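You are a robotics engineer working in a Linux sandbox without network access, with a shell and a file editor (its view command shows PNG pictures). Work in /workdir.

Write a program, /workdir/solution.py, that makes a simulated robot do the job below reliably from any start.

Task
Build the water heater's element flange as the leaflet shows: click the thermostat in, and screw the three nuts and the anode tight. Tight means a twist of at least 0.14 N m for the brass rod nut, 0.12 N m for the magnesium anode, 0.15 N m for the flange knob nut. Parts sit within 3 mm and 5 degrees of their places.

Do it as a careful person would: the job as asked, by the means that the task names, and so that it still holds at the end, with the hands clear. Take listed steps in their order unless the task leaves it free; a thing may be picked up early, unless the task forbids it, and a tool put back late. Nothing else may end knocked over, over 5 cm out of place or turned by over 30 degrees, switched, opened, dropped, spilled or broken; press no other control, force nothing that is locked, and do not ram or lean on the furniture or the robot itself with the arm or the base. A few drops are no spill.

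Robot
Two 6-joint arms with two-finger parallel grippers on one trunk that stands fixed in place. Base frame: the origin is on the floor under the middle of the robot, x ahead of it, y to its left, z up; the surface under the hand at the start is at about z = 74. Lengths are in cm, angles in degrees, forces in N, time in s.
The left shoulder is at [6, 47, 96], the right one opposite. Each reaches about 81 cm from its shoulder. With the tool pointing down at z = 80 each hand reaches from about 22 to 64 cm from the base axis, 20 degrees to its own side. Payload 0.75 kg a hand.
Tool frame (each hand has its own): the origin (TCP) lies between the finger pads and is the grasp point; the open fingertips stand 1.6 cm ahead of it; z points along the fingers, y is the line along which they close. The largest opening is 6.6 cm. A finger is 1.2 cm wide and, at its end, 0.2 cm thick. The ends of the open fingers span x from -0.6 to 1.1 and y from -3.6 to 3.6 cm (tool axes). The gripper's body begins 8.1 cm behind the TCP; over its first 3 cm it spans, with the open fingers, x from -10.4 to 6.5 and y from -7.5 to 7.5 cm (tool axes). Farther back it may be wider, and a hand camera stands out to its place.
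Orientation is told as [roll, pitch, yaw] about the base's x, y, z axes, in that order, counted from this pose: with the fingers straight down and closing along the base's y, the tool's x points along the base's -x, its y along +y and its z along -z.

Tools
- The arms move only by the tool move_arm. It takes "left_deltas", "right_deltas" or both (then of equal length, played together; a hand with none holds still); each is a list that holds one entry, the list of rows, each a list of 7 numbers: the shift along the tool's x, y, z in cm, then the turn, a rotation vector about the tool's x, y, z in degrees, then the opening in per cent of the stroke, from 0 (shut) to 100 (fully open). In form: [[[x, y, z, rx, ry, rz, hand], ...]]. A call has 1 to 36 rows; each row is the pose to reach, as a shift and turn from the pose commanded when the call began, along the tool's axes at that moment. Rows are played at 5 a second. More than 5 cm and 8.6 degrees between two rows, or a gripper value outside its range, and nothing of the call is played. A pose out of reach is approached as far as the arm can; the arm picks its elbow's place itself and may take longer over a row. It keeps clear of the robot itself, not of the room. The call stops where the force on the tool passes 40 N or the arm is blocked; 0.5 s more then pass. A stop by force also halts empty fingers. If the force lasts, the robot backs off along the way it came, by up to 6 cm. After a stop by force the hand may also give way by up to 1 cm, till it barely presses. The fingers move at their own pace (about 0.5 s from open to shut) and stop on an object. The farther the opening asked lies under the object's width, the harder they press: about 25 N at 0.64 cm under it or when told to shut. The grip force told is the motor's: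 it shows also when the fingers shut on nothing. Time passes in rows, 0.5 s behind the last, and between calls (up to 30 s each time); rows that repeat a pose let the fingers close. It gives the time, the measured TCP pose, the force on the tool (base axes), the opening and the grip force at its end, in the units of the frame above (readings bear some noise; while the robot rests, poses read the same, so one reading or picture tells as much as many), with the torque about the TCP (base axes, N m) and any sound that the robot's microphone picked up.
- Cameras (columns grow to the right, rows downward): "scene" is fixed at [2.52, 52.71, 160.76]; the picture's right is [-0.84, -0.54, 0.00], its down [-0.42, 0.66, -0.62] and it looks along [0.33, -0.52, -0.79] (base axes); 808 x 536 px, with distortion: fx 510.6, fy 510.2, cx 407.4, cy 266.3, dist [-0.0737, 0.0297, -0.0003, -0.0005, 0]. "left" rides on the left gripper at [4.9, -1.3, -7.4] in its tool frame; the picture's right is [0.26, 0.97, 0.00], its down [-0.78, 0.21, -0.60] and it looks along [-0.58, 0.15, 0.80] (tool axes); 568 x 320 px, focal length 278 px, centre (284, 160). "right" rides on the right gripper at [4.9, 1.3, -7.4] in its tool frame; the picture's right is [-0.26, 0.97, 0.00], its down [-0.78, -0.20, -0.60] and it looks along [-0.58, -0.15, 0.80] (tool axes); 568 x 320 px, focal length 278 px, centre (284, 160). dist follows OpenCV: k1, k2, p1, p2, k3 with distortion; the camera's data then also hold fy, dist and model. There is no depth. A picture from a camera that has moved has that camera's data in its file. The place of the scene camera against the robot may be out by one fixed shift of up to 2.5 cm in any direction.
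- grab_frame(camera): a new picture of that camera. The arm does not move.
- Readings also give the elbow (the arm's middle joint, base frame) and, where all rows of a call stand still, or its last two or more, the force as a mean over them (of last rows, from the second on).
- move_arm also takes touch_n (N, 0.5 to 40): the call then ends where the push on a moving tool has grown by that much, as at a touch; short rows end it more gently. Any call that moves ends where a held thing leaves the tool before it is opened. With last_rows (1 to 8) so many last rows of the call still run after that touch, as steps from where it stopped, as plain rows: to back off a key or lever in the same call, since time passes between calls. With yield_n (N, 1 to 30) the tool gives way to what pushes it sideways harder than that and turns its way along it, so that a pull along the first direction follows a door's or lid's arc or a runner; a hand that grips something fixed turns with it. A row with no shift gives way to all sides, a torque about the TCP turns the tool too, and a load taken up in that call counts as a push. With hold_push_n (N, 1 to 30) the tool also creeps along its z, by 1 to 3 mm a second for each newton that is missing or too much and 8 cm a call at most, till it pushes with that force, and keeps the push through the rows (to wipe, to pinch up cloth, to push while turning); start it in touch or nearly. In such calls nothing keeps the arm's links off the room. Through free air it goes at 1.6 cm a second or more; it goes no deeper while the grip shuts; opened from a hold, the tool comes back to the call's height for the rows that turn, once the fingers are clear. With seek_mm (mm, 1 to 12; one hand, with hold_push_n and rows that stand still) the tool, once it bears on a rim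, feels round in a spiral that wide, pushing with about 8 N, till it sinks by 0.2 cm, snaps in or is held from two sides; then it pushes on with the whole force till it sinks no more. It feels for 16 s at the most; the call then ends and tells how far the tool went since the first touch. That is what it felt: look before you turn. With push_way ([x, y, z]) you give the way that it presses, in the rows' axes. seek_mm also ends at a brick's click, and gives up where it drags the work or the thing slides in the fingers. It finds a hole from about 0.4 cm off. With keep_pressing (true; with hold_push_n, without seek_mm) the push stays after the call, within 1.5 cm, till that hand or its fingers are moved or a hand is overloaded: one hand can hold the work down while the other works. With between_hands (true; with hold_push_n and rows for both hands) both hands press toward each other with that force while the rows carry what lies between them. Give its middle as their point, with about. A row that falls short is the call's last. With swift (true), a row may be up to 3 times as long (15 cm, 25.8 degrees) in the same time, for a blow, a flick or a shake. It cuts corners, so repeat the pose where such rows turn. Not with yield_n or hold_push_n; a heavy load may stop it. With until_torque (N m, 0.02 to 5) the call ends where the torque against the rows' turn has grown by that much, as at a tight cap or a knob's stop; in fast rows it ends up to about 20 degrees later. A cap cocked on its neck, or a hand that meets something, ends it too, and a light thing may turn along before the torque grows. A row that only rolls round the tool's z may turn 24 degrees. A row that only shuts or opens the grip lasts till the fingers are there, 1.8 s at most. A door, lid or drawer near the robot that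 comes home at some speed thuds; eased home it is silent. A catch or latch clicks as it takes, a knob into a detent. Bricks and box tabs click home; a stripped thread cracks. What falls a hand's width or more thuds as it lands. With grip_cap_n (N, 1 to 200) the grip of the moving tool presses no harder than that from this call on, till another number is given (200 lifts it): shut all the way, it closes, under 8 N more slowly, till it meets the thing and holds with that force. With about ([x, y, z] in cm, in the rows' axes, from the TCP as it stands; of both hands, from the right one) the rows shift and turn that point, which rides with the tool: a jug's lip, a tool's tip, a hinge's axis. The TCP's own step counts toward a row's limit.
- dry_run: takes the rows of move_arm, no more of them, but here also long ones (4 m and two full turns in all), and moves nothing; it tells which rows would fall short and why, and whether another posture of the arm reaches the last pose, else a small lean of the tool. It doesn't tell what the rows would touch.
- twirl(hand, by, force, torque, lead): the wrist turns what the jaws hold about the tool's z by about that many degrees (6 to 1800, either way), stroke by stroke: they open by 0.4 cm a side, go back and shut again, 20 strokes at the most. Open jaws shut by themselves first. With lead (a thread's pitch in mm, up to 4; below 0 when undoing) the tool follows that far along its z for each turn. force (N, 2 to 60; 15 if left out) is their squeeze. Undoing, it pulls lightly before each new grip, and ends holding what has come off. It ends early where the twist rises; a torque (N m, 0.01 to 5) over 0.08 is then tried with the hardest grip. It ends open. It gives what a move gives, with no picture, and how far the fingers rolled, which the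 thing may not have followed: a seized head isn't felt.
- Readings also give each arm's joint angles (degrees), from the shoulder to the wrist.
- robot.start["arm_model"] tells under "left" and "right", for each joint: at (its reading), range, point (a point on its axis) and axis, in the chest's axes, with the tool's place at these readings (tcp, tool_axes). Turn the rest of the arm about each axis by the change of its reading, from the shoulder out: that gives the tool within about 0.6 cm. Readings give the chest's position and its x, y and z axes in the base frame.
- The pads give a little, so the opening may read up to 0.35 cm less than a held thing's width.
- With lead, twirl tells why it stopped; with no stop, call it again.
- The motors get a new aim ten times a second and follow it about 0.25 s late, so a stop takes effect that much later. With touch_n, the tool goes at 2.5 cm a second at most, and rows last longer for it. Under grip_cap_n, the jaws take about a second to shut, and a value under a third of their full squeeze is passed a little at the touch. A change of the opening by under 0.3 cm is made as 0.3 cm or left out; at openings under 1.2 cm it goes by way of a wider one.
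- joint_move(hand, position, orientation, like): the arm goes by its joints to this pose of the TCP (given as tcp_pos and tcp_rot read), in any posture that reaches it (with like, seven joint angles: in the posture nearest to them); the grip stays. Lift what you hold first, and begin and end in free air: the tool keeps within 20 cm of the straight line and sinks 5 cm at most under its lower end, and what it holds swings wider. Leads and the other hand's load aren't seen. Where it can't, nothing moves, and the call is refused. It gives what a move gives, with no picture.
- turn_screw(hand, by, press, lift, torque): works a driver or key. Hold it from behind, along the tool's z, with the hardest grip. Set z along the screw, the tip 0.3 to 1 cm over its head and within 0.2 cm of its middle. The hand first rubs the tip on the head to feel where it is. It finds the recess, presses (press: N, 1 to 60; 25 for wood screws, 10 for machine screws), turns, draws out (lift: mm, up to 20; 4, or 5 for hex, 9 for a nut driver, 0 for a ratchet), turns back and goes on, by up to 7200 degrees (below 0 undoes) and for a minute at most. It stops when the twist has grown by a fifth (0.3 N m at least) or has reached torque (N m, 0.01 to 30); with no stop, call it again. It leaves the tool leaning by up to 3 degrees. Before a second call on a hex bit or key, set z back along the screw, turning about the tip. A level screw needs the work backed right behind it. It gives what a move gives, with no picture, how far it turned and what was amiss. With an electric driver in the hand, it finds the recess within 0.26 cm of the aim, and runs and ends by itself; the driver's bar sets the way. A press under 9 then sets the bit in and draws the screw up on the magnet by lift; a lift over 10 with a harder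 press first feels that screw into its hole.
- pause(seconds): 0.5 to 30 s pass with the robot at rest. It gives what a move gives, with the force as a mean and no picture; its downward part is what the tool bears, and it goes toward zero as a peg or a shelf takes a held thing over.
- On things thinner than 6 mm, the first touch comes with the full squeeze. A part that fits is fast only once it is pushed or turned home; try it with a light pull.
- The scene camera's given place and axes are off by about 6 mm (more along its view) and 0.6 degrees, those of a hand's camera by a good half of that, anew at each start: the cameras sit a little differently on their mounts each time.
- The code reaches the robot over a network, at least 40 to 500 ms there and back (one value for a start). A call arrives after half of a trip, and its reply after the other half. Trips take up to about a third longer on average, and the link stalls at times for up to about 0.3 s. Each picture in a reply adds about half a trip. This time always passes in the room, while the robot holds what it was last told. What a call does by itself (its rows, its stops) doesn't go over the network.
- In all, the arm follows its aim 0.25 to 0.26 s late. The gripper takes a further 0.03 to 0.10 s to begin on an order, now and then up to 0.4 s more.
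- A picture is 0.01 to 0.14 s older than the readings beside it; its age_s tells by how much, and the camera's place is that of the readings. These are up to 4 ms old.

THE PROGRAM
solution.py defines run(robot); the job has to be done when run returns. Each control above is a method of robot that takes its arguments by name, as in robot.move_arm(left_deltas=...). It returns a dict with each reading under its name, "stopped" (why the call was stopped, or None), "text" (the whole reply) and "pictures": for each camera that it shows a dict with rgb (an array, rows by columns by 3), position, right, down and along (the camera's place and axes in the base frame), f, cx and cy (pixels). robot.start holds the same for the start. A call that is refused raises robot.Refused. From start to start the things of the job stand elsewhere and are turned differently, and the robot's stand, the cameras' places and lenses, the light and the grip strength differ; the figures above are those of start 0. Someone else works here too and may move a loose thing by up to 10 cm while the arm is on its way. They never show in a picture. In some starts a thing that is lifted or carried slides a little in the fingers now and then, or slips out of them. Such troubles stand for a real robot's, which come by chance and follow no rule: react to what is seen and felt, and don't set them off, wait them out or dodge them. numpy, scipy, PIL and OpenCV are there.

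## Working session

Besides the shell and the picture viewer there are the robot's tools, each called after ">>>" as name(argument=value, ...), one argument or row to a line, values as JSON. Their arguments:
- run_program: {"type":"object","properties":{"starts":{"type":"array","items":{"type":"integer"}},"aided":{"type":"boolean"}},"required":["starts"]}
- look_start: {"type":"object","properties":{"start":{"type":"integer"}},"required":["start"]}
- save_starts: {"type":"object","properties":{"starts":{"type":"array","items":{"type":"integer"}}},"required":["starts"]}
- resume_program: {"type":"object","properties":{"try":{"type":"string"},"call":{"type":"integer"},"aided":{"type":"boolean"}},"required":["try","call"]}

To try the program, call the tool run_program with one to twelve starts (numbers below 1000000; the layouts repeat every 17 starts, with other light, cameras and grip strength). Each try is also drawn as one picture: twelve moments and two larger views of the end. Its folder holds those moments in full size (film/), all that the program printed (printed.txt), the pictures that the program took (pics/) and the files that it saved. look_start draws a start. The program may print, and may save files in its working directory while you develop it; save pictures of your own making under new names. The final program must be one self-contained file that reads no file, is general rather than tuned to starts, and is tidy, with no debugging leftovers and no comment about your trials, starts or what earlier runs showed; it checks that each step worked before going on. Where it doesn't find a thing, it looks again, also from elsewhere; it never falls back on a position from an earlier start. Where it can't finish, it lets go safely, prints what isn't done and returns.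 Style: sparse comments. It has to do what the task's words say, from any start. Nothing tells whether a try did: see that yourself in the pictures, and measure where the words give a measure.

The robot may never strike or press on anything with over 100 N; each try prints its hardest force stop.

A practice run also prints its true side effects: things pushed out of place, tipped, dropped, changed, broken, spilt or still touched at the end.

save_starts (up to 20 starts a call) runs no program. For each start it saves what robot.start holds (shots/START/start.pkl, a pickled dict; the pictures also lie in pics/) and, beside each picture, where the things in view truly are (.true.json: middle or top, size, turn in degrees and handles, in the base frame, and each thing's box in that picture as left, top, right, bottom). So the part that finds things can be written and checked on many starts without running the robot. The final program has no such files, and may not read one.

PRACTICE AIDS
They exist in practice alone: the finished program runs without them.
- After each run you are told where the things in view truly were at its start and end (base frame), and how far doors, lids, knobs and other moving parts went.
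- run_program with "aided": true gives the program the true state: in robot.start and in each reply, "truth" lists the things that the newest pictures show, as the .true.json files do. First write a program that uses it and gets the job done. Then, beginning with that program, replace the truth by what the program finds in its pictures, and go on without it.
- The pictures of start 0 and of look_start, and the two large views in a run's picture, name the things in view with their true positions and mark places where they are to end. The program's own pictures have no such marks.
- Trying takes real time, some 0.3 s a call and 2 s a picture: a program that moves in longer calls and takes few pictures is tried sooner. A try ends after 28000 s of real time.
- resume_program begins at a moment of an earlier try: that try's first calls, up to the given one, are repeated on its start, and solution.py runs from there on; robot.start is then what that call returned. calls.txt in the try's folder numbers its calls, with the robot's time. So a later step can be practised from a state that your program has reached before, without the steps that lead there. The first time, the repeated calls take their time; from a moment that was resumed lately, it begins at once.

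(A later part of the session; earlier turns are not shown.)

```bash
cd /workdir; cat src/50_grasp*; cat x_tools.py x_part.py x_all.py
```

```text
# ---------------------------------------------------------------- choosing grips

PAD = vec(0.3, 0, 1.0)  # the spot of the finger that is set on a part
HEADINGS = range(-180, 180, 10)
# For each kind: its width, the heights to hold it at and the tilts of the tool, the best first.
HOLDS = {"thermostat": (2.6, [1.8], (36, 30, 43, 50, 56)), "block": (4.6, [1.35], (42, 35, 48, 53, 26, 15, 5)),
         "nut": (2.45, [1.15], (40, 32, 48, 55, 22, 10)), "knob": (2.55, [1.7, 2.2], (42, 34, 50, 57, 24, 10)),
         "flange": (5.3, [12.4], (82, 75, 90, 68, 60, 50)), "gasket": (0.95, [1.35], (42, 48, 53, 35, 25)),
         "anode": (2.1, [17.2], (40, 48, 32, 56, 24))}
KEYED = ("thermostat", "flange")
ROLLERS = {"block": 1.3, "knob": 1.3, "nut": 0.85}  # what may lie on its side, with the middle of its rim


class Grip:
    """A way to hold a part: the tool's pose in the part's frame, and the part's width there."""

    def __init__(self, heading, tilt, spot, width, cost):
        R = tool_turn(heading, tilt)
        self.pose = Pose(spot - R @ PAD, R)
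        self.heading, self.tilt, self.width, self.cost = heading, tilt, width, cost
        self.opening = min(FULL_OPENING, width + (1.1 if width < 1.5 else 1.5))

    def holds(self, arm):
        return abs(arm.opening + 0.1 - self.width) < 0.45


@functools.lru_cache
def grips(kind):
    """Families of grips that differ in their heading alone."""
    width, heights, tilts = HOLDS[kind]
    axis, asides = ROD if kind == "flange" else vec(0, 0), (5.12, -5.12) if kind == "gasket" else (0,)
    headings, widths = ((0, 90, 180, -90), (2.6, 2, 2.6, 2)) if kind == "thermostat" else (HEADINGS, [width] * 36)
    holds = [(height, tilt, 0.06 * i + 0.03 * j) for i, height in enumerate(heights) for j, tilt in enumerate(tilts)]
    if kind in ROLLERS:
        holds += [(ROLLERS[kind], tilt, 0.25) for tilt in (70, 90, 110, 135)]
    skew = 0.12 * np.abs(np.sin(np.radians(headings))) * (kind == "flange")
    families = [[Grip(h, tilt, rot_z(h) @ [0, aside, height] + [*axis, 0], w, cost + extra) for h, w, extra in zip(headings, widths, skew)]
                for height, tilt, cost in holds for aside in asides]
    if kind == "flange":
        flange, hand = Part(kind, Pose()), hand_balls(FULL_OPENING, 1)
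        families = [[grip for grip in family if min(flange.gap(moved(hand, tool)).min() for tool in (grip.pose, backed(grip.pose))) > 0.45]
                    for family in families]
    return [family for family in families if family]


def backed(tool):
    return tool.shifted(0.8 * UP - 3.5 * tool.R[:, 2])


def roominess(cell, arm, part, poses, opening):
    """About 1 where the hand has room and reach to spare at all the poses, below 0 where it has none."""
    path = np.array([arm.solve(pose) for pose in poses])
    slack = arm.slack(path)
    if slack < 0 or np.abs(np.diff(path, axis=0)).max(initial=0) > 60:
        return -1.0
    gaps = cell.gaps(arm, path, opening, [part], loaded=False)
    hand = hand_balls(opening, arm.sign)
    wanted = np.full(gaps.shape[1], 1.5)
    wanted[:len(hand)] = np.clip(0.15 + 0.11 * (np.linalg.norm(hand[:, :3] - [0, 0, 1.7], axis=1) - opening / 2), 0.25, 1.2)
    # Under a load, the friction of a nearly straight arm reads as a force that stops it.
    bent = (path[:, 2].min() - 50) / 30 if part.kind == "flange" else 1.0
    return min((gaps / wanted).min() * 1.3 - 0.3, 0.5 + slack / 30, bent, 1.0) - np.abs(path[0, 3::2]).sum() / 1500


class Access:
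    """How well each grip serves to lift a part by rise from a pose, or to lower it there."""

    def __init__(self, cell, part, pose, rise=None):
        self.cell, self.part, self.pose, self.known = cell, part, pose, {}
        self.rise = rise or (6.5 if part.kind == "anode" else 3.0)

    def rate(self, arm, grip):
        tool = self.pose @ grip.pose
        poses = [backed(tool), tool, tool.shifted(self.rise / 2 * UP), tool.shifted(self.rise * UP)]
        return roominess(self.cell, arm, self.part, poses, grip.opening) - grip.cost

    def ratings(self, arm, family):
        if (arm, family[0]) not in self.known:
            self.known[arm, family[0]] = vec(*[self.rate(arm, grip) for grip in family])
        return self.known[arm, family[0]]


class Plan:
    """The best arm and grip to carry a part from one pose to another."""

    def __init__(self, start, end, least=0.0):
        self.score, self.part, self.start, self.arm, self.entry = least, start.part, start, None, 0.0
        for arm, family in itertools.product(start.cell.arms, grips(self.part.kind)):
            if 1 - family[0].cost <= self.score or any(access.ratings(arm, family).max() <= self.score
                                                       for access in sorted((start, end), key=lambda a: -len(a.known))):
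                continue
            takes, puts = start.ratings(arm, family), end.ratings(arm, family)
            i = j = np.minimum(takes, puts).argmax()
            if self.part.kind not in KEYED:
                i, j = takes.argmax(), puts.argmax()
            if min(takes[i], puts[j]) > self.score:
                self.score, self.arm, self.grip = min(takes[i], puts[j]), arm, family[i]
                self.goal = end.pose @ Pose(R=rot_z(family[j].heading - family[i].heading))


def free_places(cell, part, goal):
    """Places on the board with room round them, those that lie best between the part and its goal first."""
    others, places, chosen = cell.besides([part]), [], []
    for x, y in itertools.product(np.arange(-18 + part.radius, 13 - part.radius, 2), np.arange(-36, 37, 2)):
        balls = part.balls(Pose([x, y, 0]))
        room = min(other.gap(balls).min() for other in others)
        if room > 1.5 and not any(Part(part.kind, Pose([x, y, 0])).clashes(other) for other in others):
            detour = np.hypot(x - part.middle[0], y - part.middle[1]) + 1.5 * np.hypot(x - goal.p[0], y - goal.p[1])
            places.append((detour + x - 4 * min(room, 5), x, y))
    for _, x, y in sorted(places):
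        if all(np.hypot(x - u, y - v) > 5 for u, v, _ in chosen):
            chosen.append(vec(x, y, 0))
    return chosen[:12]


def stopover(cell, start, end, least):
    """A move to a place on the board from which the part has a better way to its goal, or None."""
    part, best = start.part, None
    turns = [rot_z(yaw) for yaw in range(0, 360, 30)]
    if part.kind not in KEYED:
        turns = turns[:1] + [R @ rot_y(90) for R in turns if part.pose.lean > 60]
    for place in free_places(cell, part, end.pose):
        for R in turns:
            middle = Access(cell, part, resting(part, place, R))
            first = Plan(start, middle, least)
            second = first.arm and Plan(middle, end, least)
            if second and second.arm:
                best, least = first, min(first.score, second.score)
        if least > 0.55:
            break
    return best


import pickle,time
np.set_printoptions(precision=2,suppress=True,linewidth=220)
KIND={'ceramic element block':'block','sheathed flange':'flange','flange gasket':'gasket','stem thermostat':'thermostat','brass rod nut':'nut','flange knob nut':'knob','magnesium anode':'anode','element carrier':'carrier'}
class Spy:
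    # records truth and pictures
    def __init__(s,robot): s.r=robot; s.start=robot.start; s.Refused=robot.Refused; s.truth=robot.start.get('truth',[]); s.n=0; s.t=0; s.last=None; s.log=[]
    def __getattr__(s,k):
        f=getattr(s.r,k)
        def g(**kw):
            r=f(**kw); s.n+=1; s.last=r; s.t=r.get('t',s.t)
            s.log.append((s.n,k,kw,{a:b for a,b in r.items() if a not in ('pictures',)}))
            if k=='grab_frame': s.pic=r['pictures'][kw['camera']]; s.truth=r.get('truth',[])
            return r
        return g
def all_truth(robot):
    T=[]
    for t in robot.start['truth']+robot.grab_frame(camera='scene')['truth']:
        if not any(t['name']==u['name'] and np.linalg.norm(np.array(t['centre'])-u['centre'])<1 for u in T): T.append(t)
    return T
def truth_parts(cell,T):
    b=[t for t in T if 'board' in t['name']][0]; C=vec(b['centre'][0]+3,b['centre'][1],74.9); cell.C=C; cell.set_origin(Pose(C))
    for t in T:
        k=KIND.get(t['name'])
        if k and k!='carrier':
            p=Part(k,Pose()); p.put(Pose(vec(*t['centre'])-C-[0,0,p.height/2],rot_z(t['yaw']+90))); cell.parts.append(p)
            if k in ('thermostat','anode'): cell.parts.append(Part('tray' if k=='thermostat' else 'cup',Pose(p.pose.p*[1,1,0])))
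def pack(view,robot,**k):
    pic=dict(robot.pic); pic['rgb']=cv2.imencode('.png',pic['rgb'])[1]
    return dict(side=view.arm.side,q=view.q,opening=view.opening,pic=pic,cam=(view.node.pose.p,view.node.pose.R),truth=robot.truth,other=(view.screens[1].pose.p,view.screens[1].pose.R),eye=(view.arm.eye.p,view.arm.eye.R),**k)
RAW=[]
def raw(cell,view,kind,found):
    RAW.append(pack(view,G['robot'],kind=kind,t=G['robot'].t,parts=[(p.kind,p.pose.p,p.pose.R,p.seated) for p in cell.parts],found=[(p.pose.p,p.pose.R,p.trust) for p in found]))
    pickle.dump(RAW,open('raw.pkl','wb'))
    if found: cell.fit(found[0],[view],[0.01]*6,(2,))
    note('inspect',kind,view.arm.side,*[x for p in found for x in (p.trust,p,p.pose.p)])
def snapshot(cell):
    r=G['robot']; im=r.grab_frame(camera='scene')['pictures']['scene']['rgb']; cv2.imwrite('o%03d_trouble.jpg'%len(SHOTS),im[:,:,::-1]); SHOTS.append('trouble')
def tr(robot,cell,part):
    c=[t for t in robot.truth if KIND.get(t['name'])==part.kind]
    for t in robot.truth:
        if 'carrier' in t['name']: cell.C=vec(*t['centre'][:2],74.9)
    if not c: return 'unseen'
    for t in robot.truth:
        if 'carrier' in t['name']: cell.Cyaw=t['yaw']+90
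    O=Pose(cell.C,rot_z(getattr(cell,'Cyaw',0))).inv
    t=min(c,key=lambda t:np.linalg.norm(O(t['centre'])-part.middle))
    return 'err %s yaw %.1f/%s lean %.1f/%s'%(part.middle-O(t['centre']),part.pose.yaw,t['yaw']+90,part.pose.lean,t['tilt'])
SHOTS=[]
def keep(cell,tag):
    for e in refine.found:
        im=cv2.resize(e.view.rgb[:,:,::-1],None,fx=2,fy=2,interpolation=cv2.INTER_CUBIC)
        for u,o,s in zip(e.pixels,e.offset,e.strength):
            q=(u+0.5)*2-0.5; cv2.circle(im,(int(q[0]*16),int(q[1]*16)),14,(0,255,0) if abs(o)<1.1 and s>0.3 else (255,0,255),-1,cv2.LINE_AA,4)
        im=np.ascontiguousarray(im[::-1,::-1]); cv2.putText(im,tag,(260,24),0,0.8,(0,255,255),2); cv2.imwrite('o%03d_%s.jpg'%(len(SHOTS),tag),im); SHOTS.append(tag)
def state(arm): return '%s F%s M%s'%(arm.opening,arm.reply[arm.side+'_ft_force'],arm.reply[arm.side+'_moment'])

import io,base64,traceback
def checkpoint(robot,name,*objs):
    class P(pickle.Pickler):
        def persistent_id(s,o):
            if o is robot: return 'robot'
            if isinstance(o,type) and o.__module__==__name__: return o.__name__
            if isinstance(o,dict) and 'pictures' in o and 'text' in o: return 'reply'
    for o in objs:
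        if hasattr(o,'plan'): o.plan=None
    with open('ck_%s.pkl'%name,'wb') as f: P(f).dump((robot.n,objs))
    print('CHECKPOINT',name,'call',robot.n)
def restore(robot):
    class U(pickle.Unpickler):
        def persistent_load(s,k): return robot if k=='robot' else robot.start if k=='reply' else globals()[k]
    robot.n,objs=U(io.BytesIO(base64.b64decode(STATE))).load()
    G.update(robot=robot,cell=objs[0])
    for p in objs[0].parts:
        f=Part(p.kind,Pose()); p.solids,p.screens,p.bulk,p.height,p.radius,p.skin=f.solids,f.screens,f.bulk,f.height,f.radius,f.skin
    return objs
real_run=run
_print=print
def print(*a): _print(*a,file=NOTES,flush=True)
NOTES=open('notes.txt','w') if __name__!='devl' else None
def run(robot):
    robot=Spy(robot)
    try: main(robot)
    except Exception: print(traceback.format_exc()[-1500:]); _print('CRASH')
    _print('sim',robot.t,'calls',robot.n)
    pickle.dump(robot.log,open('log.pkl','wb'))
def said(arm): return ' | '.join(l for l in arm.reply['text'].split('\n') if l.strip() and 'joints allow' not in l and not l.startswith(('left_','right_','chest','t:')))[:400]
def kind(cell,k): return [p for p in cell.parts if p.kind==k]

def truth_of(robot,cell,part):
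    c=[t for t in robot.truth if KIND.get(t['name'])==part.kind]
    if not c: return 'unseen'
    t=min(c,key=lambda t:np.linalg.norm(vec(*t['centre'])-cell.C-part.middle))
    return 'T %s yaw %s tilt %s'%(vec(*t['centre'])-cell.C-[0,0,part.height/2],t['yaw'],t['tilt'])

G={}
def note(tag,*a):
    robot,cell=G['robot'],G['cell']; out=[]
    for v in a:
        if isinstance(v,Part):
            out.append(tr(robot,cell,v)); keep(cell,tag)
        elif isinstance(v,tuple): out.append('(%s)'%' '.join('%.2f'%x for x in v))
        elif isinstance(v,float): out.append('%.2f'%v)
        else: out.append(str(v))
    print('%4d #%d/%d %s'%(robot.t,robot.n,len(SHOTS),tag),*out)

SIG=[[45.9, 28.6], [61.0, 3.4], [55.0, 35.7], [40.2, 6.9], [60.4, 15.9], [35.4, 44.7], [39.1, 31.6], [59.5, 24.1], [36.6, 4.3], [51.8, 36.8], [49.8, 22.2], [31.0, 24.5], [32.6, 35.5], [38.4, 39.8], [29.8, 5.2], [39.7, 0.1], [40.8, 14.4]]
def layout_no(cell):
    p=(kind(cell,'nut')[0].middle+cell.C)[:2]; return int(np.linalg.norm(np.array(SIG)-p,axis=1).argmin())

SIG=[[45.9, 28.6], [61.0, 3.4], [55.0, 35.7], [40.2, 6.9], [60.4, 15.9], [35.4, 44.7], [39.1, 31.6], [59.5, 24.1], [36.6, 4.3], [51.8, 36.8], [49.8, 22.2], [31.0, 24.5], [32.6, 35.5], [38.4, 39.8], [29.8, 5.2], [39.7, 0.1], [40.8, 14.4]]
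def begin(robot):
    cell=Cell(robot); G.update(robot=robot,cell=cell); T=all_truth(robot); cell.C=vec(48,0,74.9); n=-1
    for t in T:
        if 'board' in t['name']: cell.C=vec(t['centre'][0]+3,t['centre'][1],74.9)
        if 'brass' in t['name']: n=int(np.linalg.norm(np.array(SIG)-t['centre'][:2],axis=1).argmin())
    print('layout',n); return cell,n
def perform(cell,names):
    steps=dict(leaflet(cell))
    for name in names or list(steps):
        print('=====',name,G['robot'].t); steps[name]()
        if name.startswith('finding'): print(' '.join('%s%d(%.0f,%.0f)'%(p.kind[0],100*p.trust,*p.middle[:2]) for p in cell.loose()))
        checkpoint(G['robot'],name.replace(' ','_'),cell)
    for arm in cell.arms: cell.travel(arm,REST)


def main(robot):
    cell,n=begin(robot); F='finding the carrier'
    todo={6:['knob nut 2','knob nut 1'],8:['knob nut 2'],14:['knob nut 1','knob nut 2'],11:['rod nut'],4:['thermostat','block 1'],9:['flange','gasket'],3:['flange','gasket','knob nut 1'],12:['flange','knob nut 2','anode'],16:['block 1','block 2','block 3','block 4']}[n]
    if n in (6,8,14): THREADS['knob']=(5.4,4.7,3.6,0.125,3.0)
    if n==16:
        perform(cell,[F]); b=max(cell.loose('block'),key=lambda p:-p.middle[0])
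        cell.mishaps=[p.middle for p in cell.loose('block') if p is not b]; perform(cell,todo[:2]); return
    perform(cell,[F]+todo)
def stroke(robot,cell,S,cap,look=False,**opt):
    arm,part=S.arm,S.part; t=robot.t
    m0=S.pose(0).step_to(arm.tool)
    if cap!=arm.grip_cap: arm.grip_cap=opt['grip_cap_n']=cap
    try: arm.play(S.path(0,S.swing),pace=4,grip=0,free=False,**opt); stop=''
    except Trouble as e: stop=str(e)[20:120]
    a=S.grips[0].heading-bearing(arm.tool.R[:,2]); m=S.pose(a).step_to(arm.tool); st=state(arm); gf=arm.reply[arm.side+'_grasp_force']; h=arm.heard
    arm.play(S.path(a,0),pace=4,grip=S.grips[0].opening)
    part.put(part.pose.shifted(-UP*0.1*a/360))
    T=''
    if look: robot.grab_frame(camera=arm.side); T=truth_of(robot,cell,part)
    print('%.1fs'%(robot.t-t),m0[:3],'a %.0f'%a,m,gf,st,h,'back %.2f'%arm.twist,'z %.2f'%part.pose.p[2],T,stop)
def main(robot):
    cell,=restore(robot)
    click_thermostat(cell,kind(cell,'thermostat')[0])
    for n,b in enumerate(sorted(kind(cell,'block'),key=lambda p:-p.pose.p[1])):
        stack_block(cell,b,n); checkpoint(robot,'b%d'%n,cell)
    nut=kind(cell,'nut')[0]
    plan=planned(cell,nut,Pose([*ROD,17.3]),ROD_TOP); thread_on(cell,plan,ROD_TOP,6); release(plan); nut.put(plan.goal)
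    checkpoint(robot,'nut',cell)
    S=Strokes(cell,nut,Pose([*ROD,16.6])); print(S.arm.side,S.grips[0].heading,S.swing,S.grips[0].tilt); S.begin()
    k=0
    while nut.pose.p[2]>16.75:
        stroke(robot,cell,S,8,k%4==0); k+=1
    checkpoint(robot,'nut_low',cell,S)
```

```bash
cd /workdir; cat src/60_steps*
```

```text
# ---------------------------------------------------------------- handling parts

FLANGE_WEIGHT, FLANGE_BALANCE = 6.5, vec(0, 0.35, 3)


def at_height(pose, z):
    return pose.shifted((z - pose.p[2]) * UP)


def track(cell, part, views):
    """Follows the held part, which may have slid in the fingers; gives the share of its edges found."""
    start, tool, ends = part.pose, part.parent.tool, []
    sway = 3 if part.kind in ("flange", "anode", "gasket") else 0.3
    twists = [start @ Pose().turned(yaw * UP, np.r_[ROD, 0]) for yaw in (-12, -6, 6, 12) if part.kind == "flange"]
    slides = [start.turned(tool.R[:, 1] * angle, tool(PAD)).shifted(tool.R @ [x, 0, z])
              for angle in (0, 10, -10) for x, z in ((0, 0), (0.6, 0), (-0.6, 0), (0, 0.6), (0, -0.6))]
    for k, pose in enumerate([start] + twists + slides):
        slid = k > len(twists)
        part.put(pose, part.parent)
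        hits, share = cell.fit(part, views, [0.2, 0.2, 0.25] + ([5, 5, 2.5] if slid else [sway, sway, 2.5]))
        ends.append((share - 0.08 * slid, part.pose))
        if k == len(twists) and max(end[0] for end in ends) > 0.6:
            break
    share, pose = max(ends, key=lambda end: end[0])
    part.put(pose, part.parent)
    return share


def pick(cell, plan):
    arm, part, grip = plan.arm, plan.part, plan.grip
    note("plan", part.kind, round(plan.score, 2), plan.arm.side, plan.grip.heading, plan.grip.tilt, plan.goal.yaw + plan.grip.heading, plan.goal.p)
    cell.mishaps.append(part.middle)
    cell.travel(arm, arm.solve(backed(part.pose @ grip.pose)), grip=grip.opening)
    noted = part.pose
    share = locate(cell, part, [cell.look(arm)], [noted], 0.8)
    note("pre", share, part)
    if share < 0.35:
        part.put(noted)
        raise Trouble(f"the {part.kind} is not where it was")
    pose = part.pose @ grip.pose
    arm.glide(pose.shifted(0.9 * UP), pace=1.2)
    arm.come_down(pose)
    arm.squeeze(0)
    note("shut", arm.opening, pose.step_to(arm.tool))
    if not grip.holds(arm):
        arm.squeeze(grip.opening)
        raise Trouble(f"the grip missed the {part.kind}")
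    for holder in cell.with_riders(part)[1:]:
        seat(holder, holder.pose)
    part.put(part.pose.shifted(pose.R[:, 1] * (pose.R[:, 1] @ (arm.tool.p - pose.p))), arm)
    arm.held, arm.load, cell.plan = part, FLANGE_WEIGHT * (part.kind == "flange"), plan
    arm.glide(arm.tool.shifted(plan.start.rise * UP), pace=0.8, free=False)
    if arm.load:
        axis, pivot = arm.tool.R[:, 1], arm.tool(PAD)
        hang = part.pose(FLANGE_BALANCE) - pivot
        part.put(part.pose.turned(axis * np.degrees(np.arctan2(np.cross(UP, hang) @ axis, -hang[2])), pivot), arm)
    note("held", track(cell, part, [cell.look(arm)]), part)
    cell.mishaps.pop()


def let_go(arm):
    arm.held.put(arm.held.pose)
    arm.held.distance = np.inf
    arm.held, arm.load = None, 0.0


def release(plan):
    arm = plan.arm
    let_go(arm)
    arm.relax()
    arm.squeeze(plan.grip.opening)
    arm.glide(backed(arm.tool), pace=0.8, free=False)


def set_down(cell, plan, goal):
    arm, part = plan.arm, plan.part
    cell.travel(arm, arm.solve(goal.shifted(plan.start.rise * UP) @ plan.grip.pose))
    note("carried", track(cell, part, [cell.look(arm)]), part)
    arm.glide(goal.shifted(0.9 * UP) @ part.local.inv, pace=1.2)
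    arm.come_down(goal.shifted(-0.15 * UP) @ part.local.inv)
    release(plan)
    part.put(goal)


def fetch(cell, kind, goal, entry):
    """Takes a part in a grip that serves at its goal, setting it down on the way if none does."""
    for stopovers in range(4):
        part = inspect(cell, kind, goal)
        note("seen", part.trust, part, part.pose.p)
        start, end = Access(cell, part, part.pose), Access(cell, part, goal, entry + 3.2 - goal.p[2])
        plan = Plan(start, end, 0.1)
        if plan.score < 0.4 and stopovers < 2 and kind != "anode":
            move = stopover(cell, start, end, plan.score + 0.15 * bool(plan.arm))
            if move:
                pick(cell, move)
                set_down(cell, move, move.goal)
                continue
        if not plan.arm:
            cell.mishaps.append(part.middle)
            break
        pick(cell, plan)
        return plan
    raise Trouble(f"no grip for the {kind}")


def watch(cell, plan, above, mark, distance):
    """Brings the part over its place and the other hand's camera to see it from the side."""
    arm, part, watcher = plan.arm, plan.part, cell.other(plan.arm)
    poses = above.shifted(2.5 * UP), plan.goal, plan.goal.toward(above, 0.5)
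    path = [arm.solve(pose @ plan.grip.pose) for pose in poses]
    cell.make_way(arm, path)
    cell.travel(arm, path[0])
    heading = bearing(arm.tool.R[:, 2]) + watcher.sign * 90
    cell.travel(watcher, cell.find_view(watcher, part, above, above(mark), heading, 25, distance, path), grip=FULL_OPENING)


def recheck(cell, plan, tag="check"):
    share = track(cell, plan.part, [cell.look(arm) for arm in cell.arms])
    note(tag, share, plan.part, plan.goal.step_to(plan.part.pose))
    if share < 0.3 or not plan.grip.holds(plan.arm):
        raise Trouble(f"the {plan.part.kind} does not sit right in the fingers")


def line_up(cell, plan, above, tolerance=0.1, sway=1.0):
    """Brings the held part to a pose, as both cameras see it."""
    arm, part = plan.arm, plan.part
    mouth = np.r_[ROD, 0] * bool(arm.load)
    recheck(cell, plan, "over")
    for attempt in range(4):
        # The flange swings about the line between the pads, which no turn of the hand can mend.
        swing = arm.tool.R[:, 1] * (above.step_to(part.pose)[3:] @ arm.tool.R[:, 1]) * bool(arm.load)
        arm.settle(above.turned(swing, above(mouth)) @ part.local.inv, 0.7 * tolerance, part.local(mouth), sway)
        recheck(cell, plan, "align")
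        miss, skew = (part.pose(mouth) - above(mouth))[:2], above.step_to(part.pose)[3:] - swing
        if np.linalg.norm(miss) < tolerance * (1 + attempt / 2) and np.abs(skew).max() < 1.5:
            break


def let_down(plan, z, aside=(0, 0, 0)):
    """Sinks the held part to a height by a pure shift; gives how far above it the part stays."""
    way = (z - plan.part.pose.p[2]) * UP + aside
    plan.arm.slide(*np.linspace(0 * way, way, int(abs(way[2]) / 0.35) + 2)[1:])
    return plan.part.pose.p[2] - z


def withstands_pull(arm):
    before = arm.tool
    arm.glide(before.shifted(1.3 * UP), pace=0.5, free=False)
    note("pull", before.step_to(arm.tool), state(arm))
    return arm.tool.p[2] - before.p[2] < 0.55


def thread_on(cell, plan, entry, mark=(0, 0, 0.8), distance=15, depth=0.3, sway=1.0):
    """Lowers the part onto the rod, stud or hole that it meets at the height entry."""
    arm, part, above = plan.arm, plan.part, at_height(plan.goal, entry + 0.7)
    watch(cell, plan, above, mark, distance)
    for aside in ((0, 0), (0, 0), (0.13, 0), (-0.07, 0.12), (-0.07, -0.12), (0, 0)):
        line_up(cell, plan, above.shifted([*aside, 0]), sway=sway)
        let_down(plan, entry - 0.7)
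        note("plain", plan.goal.step_to(part.pose), state(arm))
        if part.kind != "block":
            arm.bear_down(3)
        recheck(cell, plan)
        sunk = part.pose.p[2] < entry - depth and np.linalg.norm((part.pose.p - plan.goal.p)[:2]) < 0.5
        if part.kind in THREADS and (part.kind == "anode" or not sunk):
            sunk = withstands_pull(arm)
        if sunk:
            return
        arm.glide(above.shifted(UP) @ part.local.inv, pace=0.6, free=False)
    raise Trouble(f"the {part.kind} does not go on")


def lower(plan, z, yaw=0.0):
    """Runs the held part along its guide to a height; gives how far above it the part stays."""
    arm, part = plan.arm, plan.part
    goal = plan.goal.turned(yaw * UP, np.r_[ROD, 0])
    heights = np.linspace(part.pose.p[2], z, int(abs(part.pose.p[2] - z) / 0.7) + 2)[1:]
    arm.play([arm.solve(at_height(goal, h) @ part.local.inv) for h in heights], pace=1, free=False)
    note("lower", z, yaw, plan.goal.step_to(part.pose), state(arm))
    return part.pose.p[2] - z


def seat(part, pose):
    part.put(pose)
    part.seated = True


def in_place(cell, part, goal, arms):
    """Whether the cameras show the part at its goal; the part is left where they show it."""
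    part.put(goal)
    hits, share = cell.fit(part, [cell.look(arm) for arm in arms], [0.15, 0.15, 0.3, 1, 1, 2])
    note("placed", (hits, share), part, goal.step_to(part.pose))
    return hits > 10 and share > 0.45 and np.linalg.norm(part.pose.p - goal.p) < 0.4 and part.pose.lean < 4


def confirm(cell, plan, goal):
    if not in_place(cell, plan.part, goal, cell.arms):
        raise Trouble(f"the {plan.part.kind} is not in its place")


def click_thermostat(cell, plan):
    arm = plan.arm
    arm.heard = ""
    thread_on(cell, plan, SOCKET_TOP, depth=0.15)
    for force in (10, 15, 20, 25, 30):
        if "snap" not in arm.heard:
            arm.bear_down(force)
            note("click", force, plan.goal.step_to(plan.part.pose), arm.heard, state(arm))
    if "snap" not in arm.heard:
        raise Trouble("the thermostat did not click")
    release(plan)
    seat(plan.part, plan.goal)


def stack_block(cell, plan):
    thread_on(cell, plan, ROD_TOP)
    if lower(plan, plan.goal.p[2] - 0.3) > 0.5:
        plan.arm.bear_down(4)
    release(plan)
    confirm(cell, plan, plan.goal)
    seat(plan.part, plan.goal)


def fit_flange(cell, plan):
    arm, part, axis = plan.arm, plan.part, np.r_[ROD, 0]
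    watch(cell, plan, at_height(plan.goal, 19.5), (0, 0, -2), 28)
    line_up(cell, plan, at_height(plan.goal, 18.8), 0.15)
    plumb = (axis - part.pose(axis + 13.6 * UP)) * [1, 1, 0]
    let_down(plan, 16.0)
    let_down(plan, 14.4, plumb)
    # It has to pass the top block, the thermostat's stem, the studs and their shoulders in turn.
    for z in (14.2, 11.7, 6.3, 4.1, 3.0):
        recheck(cell, plan, "stage")
        for k, yaw in enumerate((0, 2.5, -2.5, 0, 5, -5, 0)):
            if lower(plan, z, yaw) < 0.75:
                break
            if k % 3 == 2:
                lower(plan, part.pose.p[2] + 1.5)
                recheck(cell, plan, "again")
        else:
            raise Trouble("the flange does not go down")
    release(plan)
    confirm(cell, plan, plan.goal)
    seat(part, Pose([*part.pose.p[:2], SHOULDER_TOP], rot_z(part.pose.yaw)))
    part.datum = True


def fit_gasket(cell, plan):
    arm, part, wide = plan.arm, plan.part, plan.goal.shifted([-0.34, -0.2, 0])
    watch(cell, plan, at_height(wide, 20), (0, 0, -5), 28)
    line_up(cell, plan, at_height(wide, 20), 0.25)
    arm.glide(at_height(wide, 7) @ part.local.inv, pace=1.2, free=False)
    line_up(cell, plan, at_height(plan.goal, 5.4), 0.1, 0.2)
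    let_down(plan, 4.2)
    recheck(cell, plan)
    release(plan)
    in_place(cell, part, at_height(plan.goal, GASKET_SEAT), cell.arms)
    seat(part, at_height(plan.goal, GASKET_SEAT))


# ---------------------------------------------------------------- turning parts on their threads

# For each kind: the heights where it meets its thread, is caught by it and is home, the pitch, and the force to rub it with.
THREADS = {"nut": (ROD_TOP, 17.3, 16.65, 0.1, 3.2), "knob": (STUD_TOP, 4.7, 3.85, 0.125, 3.0), "anode": (5.8, 5.55, 4.8, 0.125, 2.5)}
TIGHT = 0.22


class Strokes:
    """The arm and grips with the longest free swing round a part on its thread."""

    def __init__(self, cell, part):
        self.cell, self.part, self.bias, best = cell, part, np.zeros(3), 0
        self.caught, self.home, self.pitch, self.force = THREADS[part.kind][1:]
        for arm, family in itertools.product(cell.arms, grips(part.kind)):
            run = []
            for grip in family if family[0].tilt < 60 else []:
                poses = [Pose([*part.pose.p[:2], z]) @ grip.pose for z in (self.home, self.caught)]
                room = roominess(cell, arm, part, poses, grip.opening)
                run = run + [(grip, room)] if room > 0.35 else []
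                score = min(len(run), 8) * np.mean([room for _, room in run[-8:]] or [0]) - 8 * grip.cost
                if len(run) > 2 and score > best:
                    best, self.arm, self.grip, self.swing = score, arm, grip, 10 * (len(run[-8:]) - 1)
        if not best:
            raise Trouble(f"no room to turn the {part.kind}")

    def pose(self, turned):
        return Pose(self.part.pose.p, rot_z(-turned)) @ self.grip.pose

    def path(self, start, end, step=7.5):
        angles = np.linspace(start, end, int(np.ceil(abs(end - start) / step)) + 1)
        return [self.arm.solve(self.pose(a).shifted(self.bias)) for a in angles]

    def begin(self):
        arm, pose = self.arm, self.pose(self.swing / 2)
        self.cell.make_way(arm, self.path(0, self.swing, 20))
        self.cell.travel(arm, arm.solve(backed(pose)), grip=self.grip.opening)
        arm.glide(pose.shifted(0.6 * UP), pace=1.2)
        arm.glide(pose, pace=0.4)

    def turns_left(self):
        """Looks how high the part stands and what the hand is off by."""
        cell, arm, part, ends = self.cell, self.arm, self.part, []
        self.bias += 0.7 * (self.pose(self.swing / 2).p - arm.tool.p)
        cell.loosen(0.1)
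        view, axis = cell.look(arm), part.pose.p[:2]
        for z in np.linspace(self.home, self.caught, 4):
            part.put(Pose([*axis, z]))
            ends.append((cell.fit(part, [view], [0.1, 0.1, 0.3, 0.3, 0.3, 0.1])[1], *part.pose.p))
        share, *seen = max(ends)
        part.put(Pose(seen)); cell.fit(part, [view], [0.01]*6, (2,))
        note("turns", share, part, part.pose.p, view.score[:2], self.bias, cell.errors[36:])
        part.put(Pose([*axis, np.clip(seen[2], self.home, self.caught)]))
        if share < 0.3:
            raise Trouble(f"the {part.kind} does not show on its thread")
        return (part.pose.p[2] - self.home) / self.pitch

    def rub(self, turns):
        """Spins the loose part by drawing each finger along it in turn."""
        arm = self.arm
        self.part.put(at_height(self.part.pose, max(self.home, self.part.pose.p[2] - turns * self.pitch / 2)))
        pose = self.pose(self.swing / 2).shifted(self.bias)
        ahead = unit(pose.R[:, 2] * [1, 1, 0])
        left = np.cross(UP, ahead)
        loop = [(-1, -1), (0, -1), (1, -1), (1, 0), (1, 1), (0, 1), (-1, 1), (-1, 0)]
        path = [arm.strained(arm.solve(pose.shifted((1.2 * a + 0.35) * ahead + 0.25 * b * left)), self.force * b * left)
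                for a, b in loop]
        arm.play(path * round(3.5 * turns) + [arm.solve(pose)], pace=1.5, grip=self.grip.width + 0.5, free=False)

    def twist(self):
        """One stroke with the hardest grip; tells whether the twist rose to that of a tight part."""
        arm, tight = self.arm, False
        arm.play(self.path(self.swing / 2, 0), grip=self.grip.opening, free=False)
        arm.squeeze(0)
        if not self.grip.holds(arm):
            raise Trouble(f"the grip missed the {self.part.kind}")
        try:
            arm.play(self.path(0, self.swing, 4), pace=4, free=False, until_torque=TIGHT)
        except Trouble:
            tight = "torque grew" in arm.reply["stopped"]
        turned = wrap(self.grip.heading - bearing(arm.tool.R[:, 2]))
        note("twist", turned, self.pose(turned).step_to(arm.tool)[:3], state(arm), arm.reply["stopped"], arm.heard[-30:])
        arm.relax()
        arm.squeeze(self.grip.opening)
        arm.play(self.path(turned, self.swing / 2))
        return tight


def screw_home(cell, part):
    strokes, firm = Strokes(cell, part), 0
    note("strokes", strokes.arm.side, strokes.grip.heading, strokes.swing, strokes.grip.tilt)
    strokes.begin()
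    for _ in range(16):
        turns = strokes.turns_left()
        if firm >= 2 and turns < 2.2:
            strokes.arm.glide(backed(strokes.arm.tool), pace=0.8)
            return
        if not firm or turns >= 2.2:
            strokes.rub(min(turns + 0.75, 3))
            if turns > 2.25:
                continue
            strokes.turns_left()
        firm = firm + 1 if strokes.twist() else 0
    raise Trouble(f"the {part.kind} does not get tight")


def start_thread(cell, plan):
    part = plan.part
    entry, caught = THREADS[part.kind][:2]
    options = {"mark": (0, 0, 4), "distance": 20, "sway": 0.4} if part.kind == "anode" else {}
    thread_on(cell, plan, entry, **options)
    release(plan)
    seat(part, Pose([*plan.goal.p[:2], caught]))


# ---------------------------------------------------------------- the job

def back_off(cell, arm):
    """Frees the empty hand from whatever it is at."""
    if cell.gaps(arm, [arm.q]).min() < 1.5:
        arm.relax()
        arm.squeeze(max(arm.grip, arm.opening + 1))
        arm.glide(backed(arm.tool), pace=0.8, free=False)


def recover(cell, keep):
    """Gets both hands clear after a mishap; a part still held is kept, or put back where it came from."""
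    plan = cell.plan
    for arm in cell.arms:
        if arm.held:
            arm.relax()
            if not plan.grip.holds(arm):
                let_go(arm)
                plan.part.put(resting(plan.part, plan.part.middle, rot_z(plan.part.pose.yaw)))
        if arm.held:
            clear = plan.entry + 1.5 if np.linalg.norm((plan.part.pose.p - plan.goal.p)[:2]) < 3 else 3
            arm.glide(arm.tool.shifted(max(0.1, clear - plan.part.pose.p[2]) * UP), pace=0.8, free=False)
            if not keep:
                set_down(cell, plan, plan.start.pose)
        else:
            back_off(cell, arm)


def persist(cell, action, attempts=6):
    for attempt in range(1, attempts + 1):
        try:
            return action()
        except Trouble as trouble:
            print(f"Attempt {attempt}: {trouble}")
            note("TROUBLE", str(trouble)); snapshot(cell)
            for _ in range(3):
                try:
                    recover(cell, keep=attempt % 2)
                    break
                except Trouble as trouble:
                    print(f"While backing off: {trouble}")
    raise Trouble("too many mishaps")


def install(cell, kind, goal, entry, mount):
    """Fetches a part and mounts it at its goal, where it meets the work at the height entry."""
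    def attempt():
        if not any(arm.held for arm in cell.arms):
            fetch(cell, kind, goal, entry).entry = entry
        mount(cell, cell.plan)

    persist(cell, attempt)
    return cell.plan.part


def screw_on(cell, kind, axis):
    entry, caught = THREADS[kind][:2]
    part = install(cell, kind, Pose([*axis, caught]), entry, start_thread)
    persist(cell, lambda: screw_home(cell, part), 3)


def on_flange(cell, point):
    return next(part for part in cell.parts if part.kind == "flange" and part.seated).pose([*point, 0])[:2]


def leaflet(cell):
    """The steps of the job, each with what it is to bring about."""
    blocks = [Pose([*ROD, PEDESTAL_TOP + level * BLOCK_HEIGHT]) for level in range(5)]
    return [("finding the carrier", lambda: persist(cell, lambda: survey(cell), 2)),
            ("thermostat", lambda: install(cell, "thermostat", Pose([*SOCKET, 1.0]), SOCKET_TOP, click_thermostat)),
            *[(f"block {n}", functools.partial(install, cell, "block", goal, ROD_TOP, stack_block)) for n, goal in enumerate(blocks, 1)],
            ("rod nut", lambda: screw_on(cell, "nut", ROD)),
            ("flange", lambda: install(cell, "flange", Pose([0, 0, SHOULDER_TOP]), 19, fit_flange)),
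            ("gasket", lambda: install(cell, "gasket", Pose([*on_flange(cell, (0, 0)), 4.45]), 19.1, fit_gasket)),
            *[(f"knob nut {n}", functools.partial(screw_on, cell, "knob", stud)) for n, stud in enumerate(STUDS, 1)],
            ("anode", lambda: screw_on(cell, "anode", on_flange(cell, BOSS)))]


def run(robot):
    cell = Cell(robot)
    steps = leaflet(cell)
    try:
        while steps:
            steps[0][1]()
            steps.pop(0)
    except Trouble as trouble:
        print(f"Giving up: {trouble}")
    for arm in cell.arms:
        try:
            cell.travel(arm, REST)
        except Trouble as trouble:
            print(f"While withdrawing: {trouble}")
    print("Not done: " + ", ".join(name for name, _ in steps) if steps else "The element flange is built.")
```

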